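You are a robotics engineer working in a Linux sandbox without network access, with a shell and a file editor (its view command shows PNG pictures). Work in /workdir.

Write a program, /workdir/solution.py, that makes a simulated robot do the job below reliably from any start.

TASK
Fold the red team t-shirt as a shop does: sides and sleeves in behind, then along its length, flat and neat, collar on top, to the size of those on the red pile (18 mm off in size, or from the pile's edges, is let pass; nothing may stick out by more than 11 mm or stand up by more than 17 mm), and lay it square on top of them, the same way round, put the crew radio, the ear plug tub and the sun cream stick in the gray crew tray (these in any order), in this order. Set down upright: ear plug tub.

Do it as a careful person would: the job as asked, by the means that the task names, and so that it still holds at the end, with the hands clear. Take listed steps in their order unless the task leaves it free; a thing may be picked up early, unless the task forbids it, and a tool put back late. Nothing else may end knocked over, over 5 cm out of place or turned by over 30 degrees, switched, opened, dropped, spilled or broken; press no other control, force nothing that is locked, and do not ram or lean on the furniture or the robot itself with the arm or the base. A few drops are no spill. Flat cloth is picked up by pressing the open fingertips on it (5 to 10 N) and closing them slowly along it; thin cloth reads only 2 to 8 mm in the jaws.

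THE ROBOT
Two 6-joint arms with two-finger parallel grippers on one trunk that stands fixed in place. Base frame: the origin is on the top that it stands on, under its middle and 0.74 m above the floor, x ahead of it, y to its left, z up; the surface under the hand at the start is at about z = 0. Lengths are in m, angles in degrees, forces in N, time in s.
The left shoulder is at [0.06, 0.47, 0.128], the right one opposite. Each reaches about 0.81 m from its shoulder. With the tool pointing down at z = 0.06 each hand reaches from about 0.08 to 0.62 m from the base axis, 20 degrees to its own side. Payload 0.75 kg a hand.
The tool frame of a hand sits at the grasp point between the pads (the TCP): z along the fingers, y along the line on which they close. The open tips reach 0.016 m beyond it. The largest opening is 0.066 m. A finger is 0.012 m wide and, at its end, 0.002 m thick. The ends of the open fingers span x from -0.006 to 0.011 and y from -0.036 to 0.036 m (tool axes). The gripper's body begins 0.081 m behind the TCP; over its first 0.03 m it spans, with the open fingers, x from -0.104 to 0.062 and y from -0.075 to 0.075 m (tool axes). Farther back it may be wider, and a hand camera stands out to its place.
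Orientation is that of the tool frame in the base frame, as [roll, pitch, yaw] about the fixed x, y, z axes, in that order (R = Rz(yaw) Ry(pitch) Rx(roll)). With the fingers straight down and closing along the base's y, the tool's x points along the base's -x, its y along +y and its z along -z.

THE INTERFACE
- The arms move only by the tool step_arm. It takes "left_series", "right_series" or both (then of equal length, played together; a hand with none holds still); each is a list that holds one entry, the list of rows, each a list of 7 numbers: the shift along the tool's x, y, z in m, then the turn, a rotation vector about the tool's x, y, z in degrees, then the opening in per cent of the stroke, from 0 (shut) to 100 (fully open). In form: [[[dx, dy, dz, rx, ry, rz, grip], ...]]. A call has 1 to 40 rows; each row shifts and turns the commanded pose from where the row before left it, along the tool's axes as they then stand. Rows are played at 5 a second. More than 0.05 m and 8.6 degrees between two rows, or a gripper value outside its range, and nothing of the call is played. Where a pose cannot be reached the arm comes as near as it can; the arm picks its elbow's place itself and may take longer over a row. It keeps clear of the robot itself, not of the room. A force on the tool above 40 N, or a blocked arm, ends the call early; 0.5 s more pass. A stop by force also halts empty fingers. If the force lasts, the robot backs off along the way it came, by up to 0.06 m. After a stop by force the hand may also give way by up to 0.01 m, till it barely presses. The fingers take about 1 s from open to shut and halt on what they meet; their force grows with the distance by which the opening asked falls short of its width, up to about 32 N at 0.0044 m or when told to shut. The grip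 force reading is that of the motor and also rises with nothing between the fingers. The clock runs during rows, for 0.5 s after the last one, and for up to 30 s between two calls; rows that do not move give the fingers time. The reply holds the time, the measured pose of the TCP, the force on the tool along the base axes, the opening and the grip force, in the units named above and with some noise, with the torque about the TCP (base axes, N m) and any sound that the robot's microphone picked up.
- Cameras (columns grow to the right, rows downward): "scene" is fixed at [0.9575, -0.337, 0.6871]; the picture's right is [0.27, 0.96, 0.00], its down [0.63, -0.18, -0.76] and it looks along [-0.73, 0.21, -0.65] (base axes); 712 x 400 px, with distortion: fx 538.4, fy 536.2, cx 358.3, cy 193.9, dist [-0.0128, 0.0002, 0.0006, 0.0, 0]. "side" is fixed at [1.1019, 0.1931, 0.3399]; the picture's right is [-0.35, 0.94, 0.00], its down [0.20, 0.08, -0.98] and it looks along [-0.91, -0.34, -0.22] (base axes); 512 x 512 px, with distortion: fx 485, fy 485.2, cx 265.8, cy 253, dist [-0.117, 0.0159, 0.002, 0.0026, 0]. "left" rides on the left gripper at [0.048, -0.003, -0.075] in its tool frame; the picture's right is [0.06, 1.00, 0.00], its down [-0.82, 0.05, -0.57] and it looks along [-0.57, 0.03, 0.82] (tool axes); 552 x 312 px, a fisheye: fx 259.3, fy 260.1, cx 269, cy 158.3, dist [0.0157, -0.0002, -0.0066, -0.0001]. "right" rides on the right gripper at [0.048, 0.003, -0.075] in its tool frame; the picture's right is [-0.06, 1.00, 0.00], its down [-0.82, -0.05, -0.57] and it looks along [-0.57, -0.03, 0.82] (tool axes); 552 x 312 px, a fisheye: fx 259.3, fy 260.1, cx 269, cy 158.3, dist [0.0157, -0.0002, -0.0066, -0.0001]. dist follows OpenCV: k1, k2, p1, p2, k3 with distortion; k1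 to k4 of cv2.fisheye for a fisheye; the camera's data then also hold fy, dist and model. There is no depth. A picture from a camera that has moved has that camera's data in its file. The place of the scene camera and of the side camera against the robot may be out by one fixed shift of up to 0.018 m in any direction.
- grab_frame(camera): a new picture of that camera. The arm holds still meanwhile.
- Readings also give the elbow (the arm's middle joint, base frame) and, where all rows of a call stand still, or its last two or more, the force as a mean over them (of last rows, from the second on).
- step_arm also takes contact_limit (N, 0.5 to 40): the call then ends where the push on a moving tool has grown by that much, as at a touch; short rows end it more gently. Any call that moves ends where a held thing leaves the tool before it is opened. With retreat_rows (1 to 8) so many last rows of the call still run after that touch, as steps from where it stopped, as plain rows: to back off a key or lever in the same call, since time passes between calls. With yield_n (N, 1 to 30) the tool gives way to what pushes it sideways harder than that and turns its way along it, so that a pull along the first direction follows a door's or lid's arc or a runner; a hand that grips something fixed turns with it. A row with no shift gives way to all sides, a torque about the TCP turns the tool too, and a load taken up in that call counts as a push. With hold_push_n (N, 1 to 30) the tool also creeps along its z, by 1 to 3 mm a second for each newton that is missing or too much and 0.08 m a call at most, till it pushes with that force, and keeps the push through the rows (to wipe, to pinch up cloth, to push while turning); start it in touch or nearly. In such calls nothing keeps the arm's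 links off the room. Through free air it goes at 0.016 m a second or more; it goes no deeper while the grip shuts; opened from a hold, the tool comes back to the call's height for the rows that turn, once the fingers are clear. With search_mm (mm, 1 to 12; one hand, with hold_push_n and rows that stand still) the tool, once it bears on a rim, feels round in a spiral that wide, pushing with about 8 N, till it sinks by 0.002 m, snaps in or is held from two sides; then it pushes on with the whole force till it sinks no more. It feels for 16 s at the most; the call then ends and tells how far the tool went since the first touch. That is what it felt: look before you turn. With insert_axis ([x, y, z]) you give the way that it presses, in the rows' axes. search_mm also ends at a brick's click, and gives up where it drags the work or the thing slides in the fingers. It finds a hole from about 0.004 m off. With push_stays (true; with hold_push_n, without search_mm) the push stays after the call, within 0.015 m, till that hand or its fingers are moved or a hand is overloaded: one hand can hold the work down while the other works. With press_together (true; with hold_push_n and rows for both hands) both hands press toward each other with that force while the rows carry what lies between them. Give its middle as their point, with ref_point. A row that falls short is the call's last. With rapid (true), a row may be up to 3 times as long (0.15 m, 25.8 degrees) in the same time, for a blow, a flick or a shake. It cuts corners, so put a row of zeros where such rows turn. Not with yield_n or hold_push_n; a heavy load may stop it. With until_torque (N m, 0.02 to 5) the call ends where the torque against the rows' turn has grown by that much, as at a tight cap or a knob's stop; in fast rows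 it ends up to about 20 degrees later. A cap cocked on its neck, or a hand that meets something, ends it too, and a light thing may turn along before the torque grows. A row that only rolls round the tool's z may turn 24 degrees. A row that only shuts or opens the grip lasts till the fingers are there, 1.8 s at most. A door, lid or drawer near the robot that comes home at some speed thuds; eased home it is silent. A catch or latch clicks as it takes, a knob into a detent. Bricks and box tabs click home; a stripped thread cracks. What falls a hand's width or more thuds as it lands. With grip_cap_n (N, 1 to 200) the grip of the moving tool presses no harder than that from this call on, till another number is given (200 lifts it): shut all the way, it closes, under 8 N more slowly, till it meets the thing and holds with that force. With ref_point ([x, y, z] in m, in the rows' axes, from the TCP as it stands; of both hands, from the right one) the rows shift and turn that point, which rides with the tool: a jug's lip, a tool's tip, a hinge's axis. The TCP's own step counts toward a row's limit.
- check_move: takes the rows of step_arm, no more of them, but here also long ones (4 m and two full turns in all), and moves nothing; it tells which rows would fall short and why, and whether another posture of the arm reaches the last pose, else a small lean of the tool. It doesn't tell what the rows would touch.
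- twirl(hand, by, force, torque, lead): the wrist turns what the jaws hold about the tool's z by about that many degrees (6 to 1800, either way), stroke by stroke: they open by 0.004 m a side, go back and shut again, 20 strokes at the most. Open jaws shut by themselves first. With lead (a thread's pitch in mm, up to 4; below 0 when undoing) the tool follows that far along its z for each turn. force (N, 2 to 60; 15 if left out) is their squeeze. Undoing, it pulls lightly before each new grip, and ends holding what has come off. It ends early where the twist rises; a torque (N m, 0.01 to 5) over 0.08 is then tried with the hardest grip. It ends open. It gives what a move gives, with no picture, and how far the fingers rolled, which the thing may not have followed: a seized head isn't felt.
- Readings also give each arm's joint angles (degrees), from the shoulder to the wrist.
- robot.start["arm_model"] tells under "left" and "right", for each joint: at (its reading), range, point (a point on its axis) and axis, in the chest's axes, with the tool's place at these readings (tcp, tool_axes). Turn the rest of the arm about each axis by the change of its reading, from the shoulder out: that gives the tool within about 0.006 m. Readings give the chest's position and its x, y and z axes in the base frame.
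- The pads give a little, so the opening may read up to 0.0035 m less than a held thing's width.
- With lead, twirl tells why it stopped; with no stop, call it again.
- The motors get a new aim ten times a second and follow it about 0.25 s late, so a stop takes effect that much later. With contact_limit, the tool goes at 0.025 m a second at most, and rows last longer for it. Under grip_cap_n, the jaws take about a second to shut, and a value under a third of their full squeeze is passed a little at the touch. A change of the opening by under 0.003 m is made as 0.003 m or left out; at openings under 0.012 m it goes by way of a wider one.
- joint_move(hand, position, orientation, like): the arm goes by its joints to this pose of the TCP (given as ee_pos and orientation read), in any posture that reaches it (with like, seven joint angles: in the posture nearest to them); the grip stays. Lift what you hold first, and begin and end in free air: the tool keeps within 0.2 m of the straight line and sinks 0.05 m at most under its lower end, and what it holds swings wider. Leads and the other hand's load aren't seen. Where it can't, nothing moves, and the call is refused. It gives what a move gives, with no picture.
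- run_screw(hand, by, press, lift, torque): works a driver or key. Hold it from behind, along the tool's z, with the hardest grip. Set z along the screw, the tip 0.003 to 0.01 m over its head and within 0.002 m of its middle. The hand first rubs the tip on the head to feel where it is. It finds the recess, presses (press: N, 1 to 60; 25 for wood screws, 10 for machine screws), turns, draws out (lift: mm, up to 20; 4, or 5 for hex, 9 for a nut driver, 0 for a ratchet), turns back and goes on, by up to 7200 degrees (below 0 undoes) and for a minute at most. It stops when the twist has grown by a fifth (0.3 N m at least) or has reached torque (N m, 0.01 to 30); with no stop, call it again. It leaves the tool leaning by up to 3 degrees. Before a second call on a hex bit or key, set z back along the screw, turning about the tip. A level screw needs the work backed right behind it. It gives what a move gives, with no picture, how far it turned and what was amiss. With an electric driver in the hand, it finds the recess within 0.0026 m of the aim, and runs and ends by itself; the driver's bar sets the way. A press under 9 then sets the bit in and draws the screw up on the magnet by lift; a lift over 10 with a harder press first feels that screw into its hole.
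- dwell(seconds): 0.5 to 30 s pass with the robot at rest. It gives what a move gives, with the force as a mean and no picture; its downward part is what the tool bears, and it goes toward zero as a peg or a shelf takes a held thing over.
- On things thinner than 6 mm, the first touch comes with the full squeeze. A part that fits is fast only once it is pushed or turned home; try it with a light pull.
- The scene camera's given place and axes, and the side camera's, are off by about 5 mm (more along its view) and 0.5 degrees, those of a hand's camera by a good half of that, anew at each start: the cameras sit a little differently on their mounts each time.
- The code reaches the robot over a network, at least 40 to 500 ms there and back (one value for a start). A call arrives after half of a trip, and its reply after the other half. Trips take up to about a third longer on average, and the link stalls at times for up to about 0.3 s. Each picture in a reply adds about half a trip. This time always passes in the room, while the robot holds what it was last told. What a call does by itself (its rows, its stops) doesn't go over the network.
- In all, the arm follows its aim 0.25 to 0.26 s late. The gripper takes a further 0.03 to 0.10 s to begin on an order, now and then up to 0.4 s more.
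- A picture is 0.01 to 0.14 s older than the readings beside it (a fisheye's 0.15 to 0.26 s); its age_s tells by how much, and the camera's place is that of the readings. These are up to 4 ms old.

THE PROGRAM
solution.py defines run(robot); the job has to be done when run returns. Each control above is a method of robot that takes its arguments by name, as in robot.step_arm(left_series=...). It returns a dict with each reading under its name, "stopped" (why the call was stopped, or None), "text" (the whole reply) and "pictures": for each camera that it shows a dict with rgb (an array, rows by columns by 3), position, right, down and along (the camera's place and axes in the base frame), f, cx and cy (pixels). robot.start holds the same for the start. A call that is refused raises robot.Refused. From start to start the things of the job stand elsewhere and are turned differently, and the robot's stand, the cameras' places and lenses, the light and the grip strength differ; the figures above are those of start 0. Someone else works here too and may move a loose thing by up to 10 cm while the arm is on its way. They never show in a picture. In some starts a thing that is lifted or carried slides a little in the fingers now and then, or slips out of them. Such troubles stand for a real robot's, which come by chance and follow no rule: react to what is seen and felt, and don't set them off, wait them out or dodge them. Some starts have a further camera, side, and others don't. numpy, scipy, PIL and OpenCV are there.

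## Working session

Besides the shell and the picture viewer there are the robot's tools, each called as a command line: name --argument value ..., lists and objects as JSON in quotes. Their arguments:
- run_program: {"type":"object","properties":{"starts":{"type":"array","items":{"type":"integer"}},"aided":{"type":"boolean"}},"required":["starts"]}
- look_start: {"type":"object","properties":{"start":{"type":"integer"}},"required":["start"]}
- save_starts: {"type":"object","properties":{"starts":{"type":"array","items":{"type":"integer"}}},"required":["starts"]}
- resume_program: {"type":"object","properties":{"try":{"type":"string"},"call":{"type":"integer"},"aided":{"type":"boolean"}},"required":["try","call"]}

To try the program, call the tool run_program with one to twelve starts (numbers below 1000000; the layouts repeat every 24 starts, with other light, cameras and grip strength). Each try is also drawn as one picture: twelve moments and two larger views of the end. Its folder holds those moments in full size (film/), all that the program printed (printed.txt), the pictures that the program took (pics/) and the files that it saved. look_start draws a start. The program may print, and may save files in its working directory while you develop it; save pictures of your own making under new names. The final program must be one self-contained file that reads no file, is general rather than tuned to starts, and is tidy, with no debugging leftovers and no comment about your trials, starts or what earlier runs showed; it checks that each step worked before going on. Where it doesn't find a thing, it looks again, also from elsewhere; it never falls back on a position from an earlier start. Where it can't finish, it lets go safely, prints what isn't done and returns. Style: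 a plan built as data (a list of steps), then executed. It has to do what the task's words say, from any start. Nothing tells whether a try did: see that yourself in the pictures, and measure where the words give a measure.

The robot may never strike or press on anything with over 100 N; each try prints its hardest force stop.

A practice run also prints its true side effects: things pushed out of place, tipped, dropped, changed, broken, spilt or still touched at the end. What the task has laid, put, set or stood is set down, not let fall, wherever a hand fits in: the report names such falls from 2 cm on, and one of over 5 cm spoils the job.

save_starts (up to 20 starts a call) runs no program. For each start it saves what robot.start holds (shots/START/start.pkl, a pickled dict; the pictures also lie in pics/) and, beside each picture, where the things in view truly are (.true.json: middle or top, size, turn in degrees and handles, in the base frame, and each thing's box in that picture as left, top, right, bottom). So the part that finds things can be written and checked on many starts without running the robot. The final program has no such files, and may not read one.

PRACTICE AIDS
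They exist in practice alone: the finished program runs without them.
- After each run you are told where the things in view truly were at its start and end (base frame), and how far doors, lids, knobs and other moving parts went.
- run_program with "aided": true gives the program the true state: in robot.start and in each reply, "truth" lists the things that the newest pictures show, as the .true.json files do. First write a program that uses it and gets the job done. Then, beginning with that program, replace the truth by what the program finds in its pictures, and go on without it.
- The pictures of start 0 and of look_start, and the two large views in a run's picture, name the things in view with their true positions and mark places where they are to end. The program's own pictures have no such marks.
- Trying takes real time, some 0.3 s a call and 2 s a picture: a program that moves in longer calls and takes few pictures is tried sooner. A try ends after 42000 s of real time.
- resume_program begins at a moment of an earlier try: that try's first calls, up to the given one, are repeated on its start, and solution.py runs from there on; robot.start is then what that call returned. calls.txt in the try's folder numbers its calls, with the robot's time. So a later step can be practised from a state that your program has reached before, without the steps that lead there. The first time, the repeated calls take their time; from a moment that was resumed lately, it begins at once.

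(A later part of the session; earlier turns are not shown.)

run_program --starts '[192,193,194,195,196,197,198,199,200,201,202,203]' --aided false

```text
start 192: the program ran to its end; ended at 432 s after 236 calls; force stops 0; side effects: none; picture: runs/077_start192/film.png
truly, at the start (base frame, m): red team t-shirt middle [0.321, 0.1, 0.002], its own corners (two of the hem, then the upper outer ends) [[0.581, -0.082, 0.002], [0.581, 0.282, 0.003], [0.194, 0.374, 0.003], [0.194, -0.174, 0.003]], the middle of its top edge [0.097, 0.1, 0.002], 100% lying open; crew radio middle [0.506, -0.208, 0.015], turned 96.0 degrees; gray crew tray top [0.335, -0.3, 0.004], turned 90.0 degrees; ear plug tub middle [0.49, -0.286, 0.023], turned 103.0 degrees; sun cream stick middle [0.475, -0.392, 0.035], turned 111.0 degrees; gray crew tray middle [0.335, -0.3, 0.015], turned 90.0 degrees
truly, at the end (base frame, m): red team t-shirt middle [0.35, 0.558, 0.052], its own corners (two of the hem, then the upper outer ends) [[0.262, 0.466, 0.052], [0.23, 0.533, 0.052], [0.337, 0.485, 0.055], [0.291, 0.59, 0.051]], the middle of its top edge [0.253, 0.492, 0.05], 28% lying open; crew radio middle [0.319, -0.268, 0.019], turned 91.0 degrees; gray crew tray top [0.335, -0.3, 0.004], turned 90.0 degrees; ear plug tub middle [0.378, -0.345, 0.027], turned 112.0 degrees; sun cream stick middle [0.29, -0.348, 0.039], turned 121.0 degrees; gray crew tray middle [0.335, -0.3, 0.015], turned 90.0 degrees; folded team t-shirt middle [0.341, 0.554, 0.031], turned 120.0 degrees; folded team t-shirt middle [0.341, 0.553, 0.01], turned 118.0 degrees

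start 193: the program ran to its end; ended at 511 s after 246 calls; force stops 0; side effects: none; picture: runs/077_start193/film.png
truly, at the start (base frame, m): red team t-shirt middle [0.321, 0.05, 0.002], its own corners (two of the hem, then the upper outer ends) [[0.581, -0.132, 0.002], [0.581, 0.232, 0.003], [0.194, 0.324, 0.003], [0.194, -0.224, 0.003]], the middle of its top edge [0.097, 0.05, 0.002], 100% lying open; crew radio middle [0.417, -0.208, 0.015], turned 77.0 degrees; gray crew tray top [0.335, -0.35, 0.004], turned 90.0 degrees; ear plug tub middle [0.501, -0.335, 0.023], turned 73.0 degrees; sun cream stick middle [0.539, -0.415, 0.035], turned 76.0 degrees; gray crew tray middle [0.335, -0.35, 0.015], turned 90.0 degrees
truly, at the end (base frame, m): red team t-shirt middle [0.374, 0.493, 0.052], its own corners (two of the hem, then the upper outer ends) [[0.253, 0.439, 0.053], [0.247, 0.522, 0.052], [0.33, 0.43, 0.055], [0.327, 0.535, 0.051]], the middle of its top edge [0.262, 0.478, 0.048], 28% lying open; crew radio middle [0.319, -0.32, 0.019], turned 89.0 degrees; gray crew tray top [0.335, -0.35, 0.004], turned 90.0 degrees; ear plug tub middle [0.376, -0.396, 0.027], turned 62.0 degrees; sun cream stick middle [0.289, -0.4, 0.039], turned 97.0 degrees; folded team t-shirt middle [0.364, 0.497, 0.031], turned 96.0 degrees; gray crew tray middle [0.335, -0.35, 0.015], turned 90.0 degrees; folded team t-shirt middle [0.359, 0.492, 0.01], turned 95.0 degrees

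start 194: the program ran to its end; ended at 380 s after 219 calls; force stops 0; side effects: none; picture: runs/077_start194/film.png
truly, at the start (base frame, m): red team t-shirt middle [0.321, 0.0, 0.002], its own corners (two of the hem, then the upper outer ends) [[0.581, -0.182, 0.002], [0.581, 0.182, 0.003], [0.194, 0.274, 0.003], [0.194, -0.274, 0.003]], the middle of its top edge [0.097, 0.0, 0.002], 100% lying open; crew radio middle [0.384, -0.236, 0.015], turned 80.0 degrees; gray crew tray top [0.335, -0.4, 0.004], turned 90.0 degrees; ear plug tub middle [0.477, -0.397, 0.023], turned 66.0 degrees; sun cream stick middle [0.53, -0.316, 0.035], turned 85.0 degrees; folded team t-shirt middle [0.406, 0.4, 0.031], turned 89.0 degrees; folded team t-shirt middle [0.409, 0.398, 0.01], turned 87.0 degrees; gray crew tray middle [0.335, -0.4, 0.015], turned 90.0 degrees
truly, at the end (base frame, m): red team t-shirt middle [0.415, 0.404, 0.052], its own corners (two of the hem, then the upper outer ends) [[0.29, 0.362, 0.05], [0.288, 0.441, 0.051], [0.361, 0.33, 0.056], [0.371, 0.452, 0.051]], the middle of its top edge [0.303, 0.409, 0.049], 27% lying open; crew radio middle [0.319, -0.369, 0.019], turned 90.0 degrees; gray crew tray top [0.335, -0.4, 0.004], turned 90.0 degrees; ear plug tub middle [0.375, -0.444, 0.027], turned 106.0 degrees; sun cream stick middle [0.288, -0.448, 0.039], turned 98.0 degrees; folded team t-shirt middle [0.404, 0.412, 0.031], turned 89.0 degrees; folded team t-shirt middle [0.402, 0.409, 0.01], turned 90.0 degrees; gray crew tray middle [0.335, -0.4, 0.015], turned 90.0 degrees

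start 195: the program ran to its end; ended at 441 s after 248 calls; force stops 0; side effects: none; picture: runs/077_start195/film.png
truly, at the start (base frame, m): red team t-shirt middle [0.321, 0.1, 0.002], its own corners (two of the hem, then the upper outer ends) [[0.581, -0.082, 0.002], [0.581, 0.282, 0.003], [0.194, 0.374, 0.003], [0.194, -0.174, 0.003]], the middle of its top edge [0.097, 0.1, 0.002], 100% lying open; crew radio middle [0.499, -0.222, 0.015], turned 85.0 degrees; gray crew tray top [0.335, -0.3, 0.004], turned 90.0 degrees; ear plug tub middle [0.527, -0.3, 0.023], turned 117.0 degrees; sun cream stick middle [0.49, -0.369, 0.035], turned 118.0 degrees; folded team t-shirt middle [0.407, 0.472, 0.031], turned 89.0 degrees; folded team t-shirt middle [0.41, 0.47, 0.01], turned 86.0 degrees; gray crew tray middle [0.335, -0.3, 0.015], turned 90.0 degrees
truly, at the end (base frame, m): red team t-shirt middle [0.412, 0.479, 0.051], its own corners (two of the hem, then the upper outer ends) [[0.284, 0.432, 0.051], [0.296, 0.546, 0.052], [0.345, 0.456, 0.051], [0.348, 0.499, 0.046]], the middle of its top edge [0.3, 0.47, 0.049], 30% lying open; crew radio middle [0.32, -0.269, 0.019], turned 90.0 degrees; gray crew tray top [0.335, -0.3, 0.004], turned 90.0 degrees; ear plug tub middle [0.375, -0.343, 0.027], turned 56.0 degrees; sun cream stick middle [0.288, -0.348, 0.039], turned 128.0 degrees; gray crew tray middle [0.335, -0.3, 0.015], turned 90.0 degrees; folded team t-shirt middle [0.406, 0.486, 0.031], turned 87.0 degrees; folded team t-shirt middle [0.406, 0.48, 0.01], turned 87.0 degrees

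start 196: the program ran to its end; ended at 484 s after 249 calls; force stops 0; side effects: none; picture: runs/077_start196/film.png
truly, at the start (base frame, m): red team t-shirt middle [0.321, 0.05, 0.002], its own corners (two of the hem, then the upper outer ends) [[0.581, -0.132, 0.002], [0.581, 0.232, 0.003], [0.194, 0.324, 0.003], [0.194, -0.224, 0.003]], the middle of its top edge [0.097, 0.05, 0.002], 100% lying open; crew radio middle [0.504, -0.226, 0.015], turned 84.0 degrees; gray crew tray top [0.335, -0.35, 0.004], turned 90.0 degrees; ear plug tub middle [0.504, -0.359, 0.023], turned 110.0 degrees; sun cream stick middle [0.48, -0.448, 0.035], turned 98.0 degrees; gray crew tray middle [0.335, -0.35, 0.015], turned 90.0 degrees
truly, at the end (base frame, m): red team t-shirt middle [0.408, 0.484, 0.051], its own corners (two of the hem, then the upper outer ends) [[0.291, 0.468, 0.052], [0.3, 0.54, 0.05], [0.345, 0.441, 0.057], [0.367, 0.529, 0.05]], the middle of its top edge [0.291, 0.506, 0.049], 28% lying open; crew radio middle [0.319, -0.32, 0.019], turned 90.0 degrees; gray crew tray top [0.335, -0.35, 0.004], turned 90.0 degrees; ear plug tub middle [0.377, -0.396, 0.027], turned 151.0 degrees; sun cream stick middle [0.287, -0.398, 0.039], turned 99.0 degrees; gray crew tray middle [0.335, -0.35, 0.015], turned 90.0 degrees; folded team t-shirt middle [0.399, 0.493, 0.031], turned 80.0 degrees; folded team t-shirt middle [0.397, 0.499, 0.01], turned 81.0 degrees

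start 197: the program ran to its end; ended at 500 s after 235 calls; force stops 0; side effects: none; picture: runs/077_start197/film.png
truly, at the start (base frame, m): red team t-shirt middle [0.321, 0.05, 0.002], its own corners (two of the hem, then the upper outer ends) [[0.581, -0.132, 0.002], [0.581, 0.232, 0.003], [0.194, 0.324, 0.003], [0.194, -0.224, 0.003]], the middle of its top edge [0.097, 0.05, 0.002], 100% lying open; crew radio middle [0.503, -0.244, 0.015], turned 109.0 degrees; gray crew tray top [0.335, -0.35, 0.004], turned 90.0 degrees; ear plug tub middle [0.556, -0.337, 0.023], turned 82.0 degrees; sun cream stick middle [0.512, -0.41, 0.035], turned 86.0 degrees; gray crew tray middle [0.335, -0.35, 0.015], turned 90.0 degrees
truly, at the end (base frame, m): red team t-shirt middle [0.494, 0.51, 0.042], its own corners (two of the hem, then the upper outer ends) [[0.371, 0.471, 0.058], [0.377, 0.568, 0.051], [0.433, 0.475, 0.055], [0.455, 0.56, 0.051]], the middle of its top edge [0.382, 0.547, 0.051], 25% lying open; crew radio middle [0.318, -0.319, 0.019], turned 90.0 degrees; gray crew tray top [0.335, -0.35, 0.004], turned 90.0 degrees; ear plug tub middle [0.379, -0.395, 0.027], turned 123.0 degrees; sun cream stick middle [0.289, -0.4, 0.039], turned 97.0 degrees; gray crew tray middle [0.335, -0.35, 0.015], turned 90.0 degrees; folded team t-shirt middle [0.429, 0.472, 0.031], turned 86.0 degrees; folded team t-shirt middle [0.432, 0.478, 0.01], turned 85.0 degrees
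Not done: smooth the shirt flat and square on the pile (the shirt does not lie square on the pile)

start 198: the program ran to its end; ended at 491 s after 234 calls; force stops 0; side effects: none; picture: runs/077_start198/film.png
truly, at the start (base frame, m): red team t-shirt middle [0.321, 0.05, 0.002], its own corners (two of the hem, then the upper outer ends) [[0.581, -0.132, 0.002], [0.581, 0.232, 0.003], [0.194, 0.324, 0.003], [0.194, -0.224, 0.003]], the middle of its top edge [0.097, 0.05, 0.002], 100% lying open; crew radio middle [0.505, -0.224, 0.015], turned 74.0 degrees; gray crew tray top [0.335, -0.35, 0.004], turned 90.0 degrees; ear plug tub middle [0.508, -0.324, 0.023], turned 78.0 degrees; sun cream stick middle [0.516, -0.421, 0.035], turned 109.0 degrees; folded team t-shirt middle [0.322, 0.493, 0.031], turned 117.0 degrees; folded team t-shirt middle [0.325, 0.491, 0.01], turned 115.0 degrees; gray crew tray middle [0.335, -0.35, 0.015], turned 90.0 degrees
truly, at the end (base frame, m): red team t-shirt middle [0.331, 0.504, 0.051], its own corners (two of the hem, then the upper outer ends) [[0.24, 0.4, 0.052], [0.204, 0.476, 0.052], [0.316, 0.439, 0.057], [0.267, 0.524, 0.051]], the middle of its top edge [0.222, 0.468, 0.05], 29% lying open; crew radio middle [0.32, -0.318, 0.019], turned 90.0 degrees; gray crew tray top [0.335, -0.35, 0.004], turned 90.0 degrees; ear plug tub middle [0.376, -0.393, 0.027], turned 118.0 degrees; sun cream stick middle [0.289, -0.398, 0.039], turned 119.0 degrees; folded team t-shirt middle [0.323, 0.497, 0.031], turned 118.0 degrees; folded team t-shirt middle [0.323, 0.497, 0.01], turned 117.0 degrees; gray crew tray middle [0.335, -0.35, 0.015], turned 90.0 degrees

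start 199: the program ran to its end; ended at 262 s after 158 calls; force stops 0; side effects: te shirt is still touched; picture: runs/077_start199/film.png
truly, at the start (base frame, m): red team t-shirt middle [0.371, 0.05, 0.002], its own corners (two of the hem, then the upper outer ends) [[0.631, -0.132, 0.002], [0.631, 0.232, 0.003], [0.244, 0.324, 0.003], [0.244, -0.224, 0.003]], the middle of its top edge [0.147, 0.05, 0.002], 100% lying open; crew radio middle [0.572, -0.248, 0.015], turned 88.0 degrees; gray crew tray top [0.385, -0.35, 0.004], turned 90.0 degrees; ear plug tub middle [0.521, -0.332, 0.023], turned 91.0 degrees; sun cream stick middle [0.578, -0.406, 0.035], turned 102.0 degrees; folded team t-shirt middle [0.373, 0.471, 0.031], turned 110.0 degrees; folded team t-shirt middle [0.375, 0.464, 0.01], turned 108.0 degrees; gray crew tray middle [0.385, -0.35, 0.015], turned 90.0 degrees
truly, at the end (base frame, m): red team t-shirt middle [0.24, 0.293, 0.073], its own corners (two of the hem, then the upper outer ends) [[0.281, 0.329, 0.002], [0.269, 0.355, 0.002], [0.216, 0.262, 0.016], [0.184, 0.304, 0.001]], the middle of its top edge [0.158, 0.305, 0.002], 16% lying open; crew radio middle [0.368, -0.318, 0.019], turned 91.0 degrees; gray crew tray top [0.385, -0.35, 0.004], turned 90.0 degrees; ear plug tub middle [0.426, -0.395, 0.027], turned 131.0 degrees; sun cream stick middle [0.338, -0.399, 0.039], turned 46.0 degrees; folded team t-shirt middle [0.373, 0.471, 0.031], turned 110.0 degrees; folded team t-shirt middle [0.375, 0.464, 0.01], turned 108.0 degrees; gray crew tray middle [0.385, -0.35, 0.015], turned 90.0 degrees
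Not done: fold the shirt along its length (the shirt does not have the outline that it should have)
Not done: bring the pile within reach of both hands
Not done: lay the shirt square on the pile
Not done: smooth the shirt flat and square on the pile
Not done: push the pile back to its place

start 200: the program ran to its end; ended at 445 s after 244 calls; force stops 0; side effects: none; picture: runs/077_start200/film.png
truly, at the start (base frame, m): red team t-shirt middle [0.321, 0.05, 0.002], its own corners (two of the hem, then the upper outer ends) [[0.581, -0.132, 0.002], [0.581, 0.232, 0.003], [0.194, 0.324, 0.003], [0.194, -0.224, 0.003]], the middle of its top edge [0.097, 0.05, 0.002], 100% lying open; crew radio middle [0.502, -0.259, 0.015], turned 82.0 degrees; gray crew tray top [0.335, -0.35, 0.004], turned 90.0 degrees; ear plug tub middle [0.541, -0.353, 0.023], turned 69.0 degrees; sun cream stick middle [0.482, -0.428, 0.035], turned 88.0 degrees; folded team t-shirt middle [0.359, 0.476, 0.031], turned 70.0 degrees; folded team t-shirt middle [0.36, 0.47, 0.01], turned 67.0 degrees; gray crew tray middle [0.335, -0.35, 0.015], turned 90.0 degrees
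truly, at the end (base frame, m): red team t-shirt middle [0.369, 0.475, 0.052], its own corners (two of the hem, then the upper outer ends) [[0.233, 0.474, 0.05], [0.263, 0.56, 0.053], [0.302, 0.445, 0.055], [0.354, 0.528, 0.05]], the middle of its top edge [0.262, 0.492, 0.05], 29% lying open; crew radio middle [0.319, -0.319, 0.019], turned 90.0 degrees; gray crew tray top [0.335, -0.35, 0.004], turned 90.0 degrees; ear plug tub middle [0.378, -0.395, 0.027], turned 34.0 degrees; sun cream stick middle [0.29, -0.397, 0.039], turned 99.0 degrees; folded team t-shirt middle [0.366, 0.484, 0.031], turned 73.0 degrees; gray crew tray middle [0.335, -0.35, 0.015], turned 90.0 degrees; folded team t-shirt middle [0.364, 0.487, 0.01], turned 74.0 degrees

start 201: the program ran to its end; ended at 588 s after 287 calls; force stops 0; side effects: none; picture: runs/077_start201/film.png
truly, at the start (base frame, m): red team t-shirt middle [0.371, 0.1, 0.002], its own corners (two of the hem, then the upper outer ends) [[0.631, -0.082, 0.002], [0.631, 0.282, 0.003], [0.244, 0.374, 0.003], [0.244, -0.174, 0.003]], the middle of its top edge [0.147, 0.1, 0.002], 100% lying open; crew radio middle [0.572, -0.193, 0.015], turned 92.0 degrees; gray crew tray top [0.385, -0.3, 0.004], turned 90.0 degrees; ear plug tub middle [0.528, -0.337, 0.023], turned 80.0 degrees; sun cream stick middle [0.548, -0.406, 0.035], turned 70.0 degrees; gray crew tray middle [0.385, -0.3, 0.015], turned 90.0 degrees
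truly, at the end (base frame, m): red team t-shirt middle [0.364, 0.529, 0.053], its own corners (two of the hem, then the upper outer ends) [[0.244, 0.505, 0.047], [0.259, 0.599, 0.047], [0.302, 0.468, 0.057], [0.332, 0.576, 0.05]], the middle of its top edge [0.243, 0.549, 0.043], 28% lying open; crew radio middle [0.368, -0.268, 0.019], turned 90.0 degrees; gray crew tray top [0.385, -0.3, 0.004], turned 90.0 degrees; ear plug tub middle [0.425, -0.344, 0.027], turned 69.0 degrees; sun cream stick middle [0.338, -0.348, 0.039], turned 110.0 degrees; folded team t-shirt middle [0.353, 0.538, 0.031], turned 77.0 degrees; gray crew tray middle [0.385, -0.3, 0.015], turned 90.0 degrees; folded team t-shirt middle [0.35, 0.545, 0.01], turned 75.0 degrees

start 202: the program ran to its end; ended at 407 s after 224 calls; force stops 0; side effects: none; picture: runs/077_start202/film.png
truly, at the start (base frame, m): red team t-shirt middle [0.321, 0.05, 0.002], its own corners (two of the hem, then the upper outer ends) [[0.581, -0.132, 0.002], [0.581, 0.232, 0.003], [0.194, 0.324, 0.003], [0.194, -0.224, 0.003]], the middle of its top edge [0.097, 0.05, 0.002], 100% lying open; crew radio middle [0.517, -0.218, 0.015], turned 97.0 degrees; gray crew tray top [0.335, -0.35, 0.004], turned 90.0 degrees; ear plug tub middle [0.475, -0.324, 0.023], turned 108.0 degrees; sun cream stick middle [0.548, -0.419, 0.035], turned 105.0 degrees; folded team t-shirt middle [0.397, 0.475, 0.031], turned 108.0 degrees; folded team t-shirt middle [0.399, 0.465, 0.01], turned 105.0 degrees; gray crew tray middle [0.335, -0.35, 0.015], turned 90.0 degrees
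truly, at the end (base frame, m): red team t-shirt middle [0.418, 0.481, 0.052], its own corners (two of the hem, then the upper outer ends) [[0.319, 0.39, 0.046], [0.292, 0.481, 0.05], [0.369, 0.416, 0.055], [0.368, 0.516, 0.051]], the middle of its top edge [0.308, 0.44, 0.049], 28% lying open; crew radio middle [0.32, -0.318, 0.019], turned 90.0 degrees; gray crew tray top [0.335, -0.35, 0.004], turned 90.0 degrees; ear plug tub middle [0.375, -0.393, 0.027], turned 98.0 degrees; sun cream stick middle [0.29, -0.398, 0.039], turned 115.0 degrees; gray crew tray middle [0.335, -0.35, 0.015], turned 90.0 degrees; folded team t-shirt middle [0.402, 0.485, 0.031], turned 108.0 degrees; folded team t-shirt middle [0.397, 0.476, 0.01], turned 107.0 degrees

start 203: the program ran to its end; ended at 510 s after 244 calls; force stops 0; side effects: none; picture: runs/077_start203/film.png
truly, at the start (base frame, m): red team t-shirt middle [0.321, 0.1, 0.002], its own corners (two of the hem, then the upper outer ends) [[0.581, -0.082, 0.002], [0.581, 0.282, 0.003], [0.194, 0.374, 0.003], [0.194, -0.174, 0.003]], the middle of its top edge [0.097, 0.1, 0.002], 100% lying open; crew radio middle [0.523, -0.219, 0.015], turned 91.0 degrees; gray crew tray top [0.335, -0.3, 0.004], turned 90.0 degrees; ear plug tub middle [0.53, -0.288, 0.023], turned 92.0 degrees; sun cream stick middle [0.504, -0.351, 0.035], turned 94.0 degrees; folded team t-shirt middle [0.417, 0.494, 0.031], turned 96.0 degrees; folded team t-shirt middle [0.416, 0.487, 0.01], turned 93.0 degrees; gray crew tray middle [0.335, -0.3, 0.015], turned 90.0 degrees
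truly, at the end (base frame, m): red team t-shirt middle [0.418, 0.493, 0.052], its own corners (two of the hem, then the upper outer ends) [[0.302, 0.432, 0.051], [0.283, 0.509, 0.052], [0.379, 0.43, 0.058], [0.374, 0.531, 0.05]], the middle of its top edge [0.309, 0.48, 0.048], 28% lying open; crew radio middle [0.322, -0.269, 0.019], turned 90.0 degrees; gray crew tray top [0.335, -0.3, 0.004], turned 90.0 degrees; ear plug tub middle [0.375, -0.345, 0.027], turned 33.0 degrees; sun cream stick middle [0.289, -0.348, 0.039], turned 95.0 degrees; gray crew tray middle [0.335, -0.3, 0.015], turned 90.0 degrees; folded team t-shirt middle [0.413, 0.498, 0.031], turned 99.0 degrees; folded team t-shirt middle [0.41, 0.494, 0.01], turned 97.0 degrees
```

View /workdir/runs/077_start197/film.png

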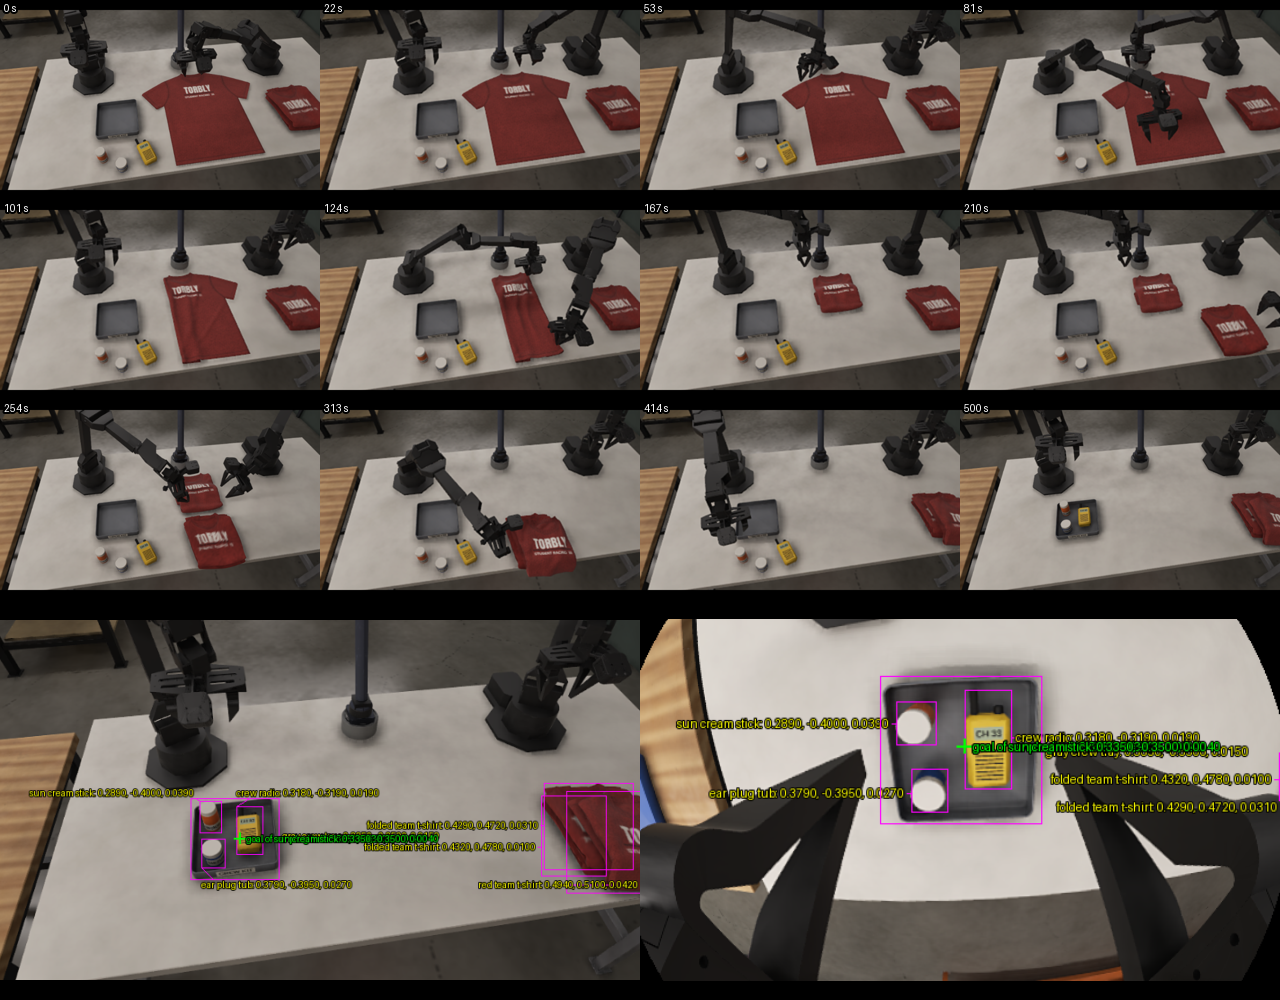

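View /workdir/runs/077_start199/film.png

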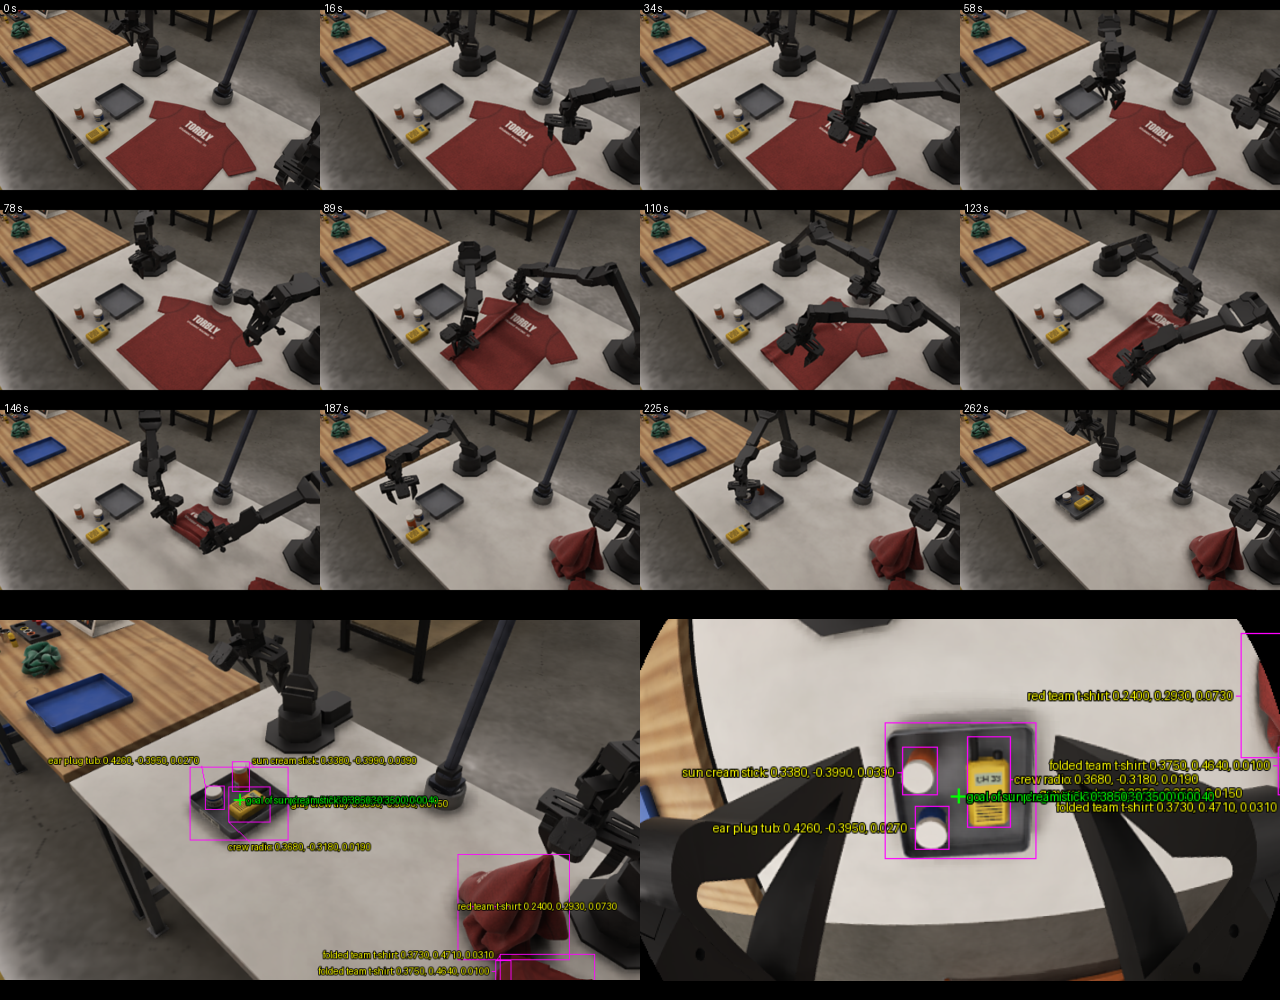

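```bash
cd /workdir; ls runs/077_start199 runs/077_start199/film; ls runs/077_start199/pics | grep png | tr '\n' ' '; echo; sed -n 60,110p runs/077_start199/calls.txt | tr '\n' ';'; echo; ls runs/077_start197/pics | grep png | tr '\n' ' '; cat dev/mont.py
```

```text
runs/077_start199:
calls.txt
film
film.png
pics
printed.txt
solution.py

runs/077_start199/film:
00_0s.png
01_16s.png
02_34s.png
03_58s.png
04_78s.png
05_89s.png
06_110s.png
07_123s.png
08_146s.png
09_187s.png
10_225s.png
11_262s.png
000_left.png 000_right.png 000_scene.png 000_side.png 003_scene.png 005_left.png 009_right.png 012_left.png 015_left.png 017_left.png 020_left.png 022_left.png 025_left.png 027_left.png 030_left.png 033_right.png 036_right.png 038_right.png 041_right.png 043_right.png 046_right.png 048_right.png 051_right.png 055_left.png 057_left.png 065_left.png 066_right.png 068_left.png 069_right.png 071_scene.png 082_left.png 083_right.png 086_right.png 087_left.png 088_scene.png 099_left.png 100_right.png 102_left.png 103_right.png 104_scene.png 113_left.png 114_right.png 116_left.png 117_right.png 119_left.png 120_right.png 129_right.png 133_right.png 136_right.png 140_right.png 150_right.png 152_right.png 156_right.png 166_right.png 168_right.png 172_right.png 182_right.png 184_right.png 186_right.png 188_right.png 
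60 89.5 s step_arm;61 92.4 s step_arm;62 95.7 s step_arm;63 98.3 s step_arm;64 101.4 s step_arm;65 105.1 s step_arm;66 105.3 s grab_frame;67 105.6 s grab_frame;68 109.7 s step_arm;69 109.9 s grab_frame;70 110.3 s grab_frame;71 110.6 s grab_frame;72 112.2 s step_arm;73 116.5 s step_arm;74 119.4 s step_arm;75 122.7 s step_arm;76 125.2 s step_arm;77 128.5 s step_arm;78 132.2 s step_arm;79 132.4 s grab_frame;80 132.7 s grab_frame;81 134.9 s step_arm;82 135.1 s grab_frame;83 135.4 s grab_frame;84 135.7 s grab_frame;85 137.3 s step_arm;86 141.6 s step_arm;87 146.1 s step_arm;88 148.6 s step_arm;89 152.1 s step_arm;90 156.0 s step_arm;91 156.2 s grab_frame;92 156.5 s grab_frame;93 159.2 s step_arm;94 159.4 s grab_frame;95 159.7 s grab_frame;96 163.0 s step_arm;97 163.2 s grab_frame;98 163.5 s grab_frame;99 165.5 s step_arm;100 166.4 s step_arm;101 168.3 s joint_move;102 169.6 s step_arm;103 170.5 s step_arm;104 172.4 s joint_move;105 173.9 s step_arm;106 174.1 s grab_frame;107 177.0 s step_arm;108 178.3 s step_arm;109 178.5 s grab_frame;110 181.1 s step_arm;
000_left.png 000_right.png 000_scene.png 000_side.png 003_scene.png 005_left.png 009_right.png 012_left.png 015_left.png 018_left.png 020_left.png 023_left.png 025_left.png 028_left.png 030_left.png 034_right.png 037_right.png 039_right.png 042_right.png 044_right.png 047_right.png 049_right.png 052_right.png 056_left.png 058_left.png 062_left.png 063_right.png 064_scene.png 075_left.png 076_right.png 079_right.png 080_left.png 081_scene.png 092_left.png 093_right.png 095_left.png 096_right.png 097_scene.png 106_left.png 107_right.png 110_left.png 116_left.png 122_left.png 128_left.png 134_left.png 140_left.png 146_left.png 150_left.png 151_right.png 153_left.png 154_right.png 155_scene.png 163_left.png 164_right.png 176_left.png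 177_right.png 192_left.png 200_left.png 206_left.png 212_left.png 218_left.png 223_left.png 226_right.png 230_right.png 240_right.png 242_right.png 245_right.png 255_right.png 257_right.png 260_right.png 270_right.png 272_right.png 274_right.png 276_right.png import sys, cv2, numpy as np, glob, os
# usage: mont.py run out cols height ids...
run,out,cols,H=sys.argv[1],sys.argv[2],int(sys.argv[3]),int(sys.argv[4])
d=glob.glob(f'runs/{run}*')[0]
fs=[]
for a in sys.argv[5:]:
    fs+=sorted(glob.glob(f'{d}/pics/{a}*.png')) or sorted(glob.glob(f'{d}/{a}*.png')) or sorted(glob.glob(f'{d}/**/{a}*.png',recursive=True))
ims=[]
for f in fs:
    im=cv2.imread(f); im=cv2.resize(im,(int(im.shape[1]*H/im.shape[0]),H),interpolation=cv2.INTER_AREA if H<im.shape[0] else cv2.INTER_CUBIC)
    cv2.putText(im,os.path.basename(f)[:-4],(4,16),0,0.55,(0,255,255),1); ims.append(im)
rows=[np.hstack(ims[i:i+cols]) for i in range(0,len(ims),cols)]
W=max(r.shape[1] for r in rows)
cv2.imwrite(f'view/{out}.png',np.vstack([np.pad(r,((0,0),(0,W-r.shape[1]),(0,0))) for r in rows]))
```

```bash
cd /workdir && python3 dev/mont.py 077_start197 a 3 300 134_ 140_ 146_ 150_ 151_ 153_ 154_ 155_ 163_ 164_ 176_ 177_ && python3 dev/mont.py 077_start199 b 3 300 099_ 100_ 102_ 103_ 104_ 113_ 114_ 116_ 119_ film/08 film/09; cat runs/077_start197/calls.txt | sed -n 118,150p | tr '\n' ';'
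```

```text
118 242.8 s grab_frame;119 245.2 s step_arm;120 249.1 s step_arm;121 249.4 s grab_frame;122 249.9 s grab_frame;123 252.5 s step_arm;124 252.8 s grab_frame;125 253.3 s grab_frame;126 253.8 s grab_frame;127 255.6 s step_arm;128 259.9 s step_arm;129 264.6 s step_arm;130 267.3 s step_arm;131 271.0 s step_arm;132 273.7 s step_arm;133 274.0 s grab_frame;134 274.5 s grab_frame;135 277.1 s step_arm;136 281.4 s step_arm;137 283.5 s step_arm;138 284.8 s step_arm;139 286.8 s step_arm;140 289.2 s step_arm;141 290.4 s step_arm;142 294.3 s step_arm;143 296.9 s step_arm;144 297.2 s grab_frame;145 297.8 s grab_frame;146 300.2 s step_arm;147 301.8 s step_arm;148 302.8 s step_arm;149 303.9 s joint_move;150 305.3 s step_arm;
```

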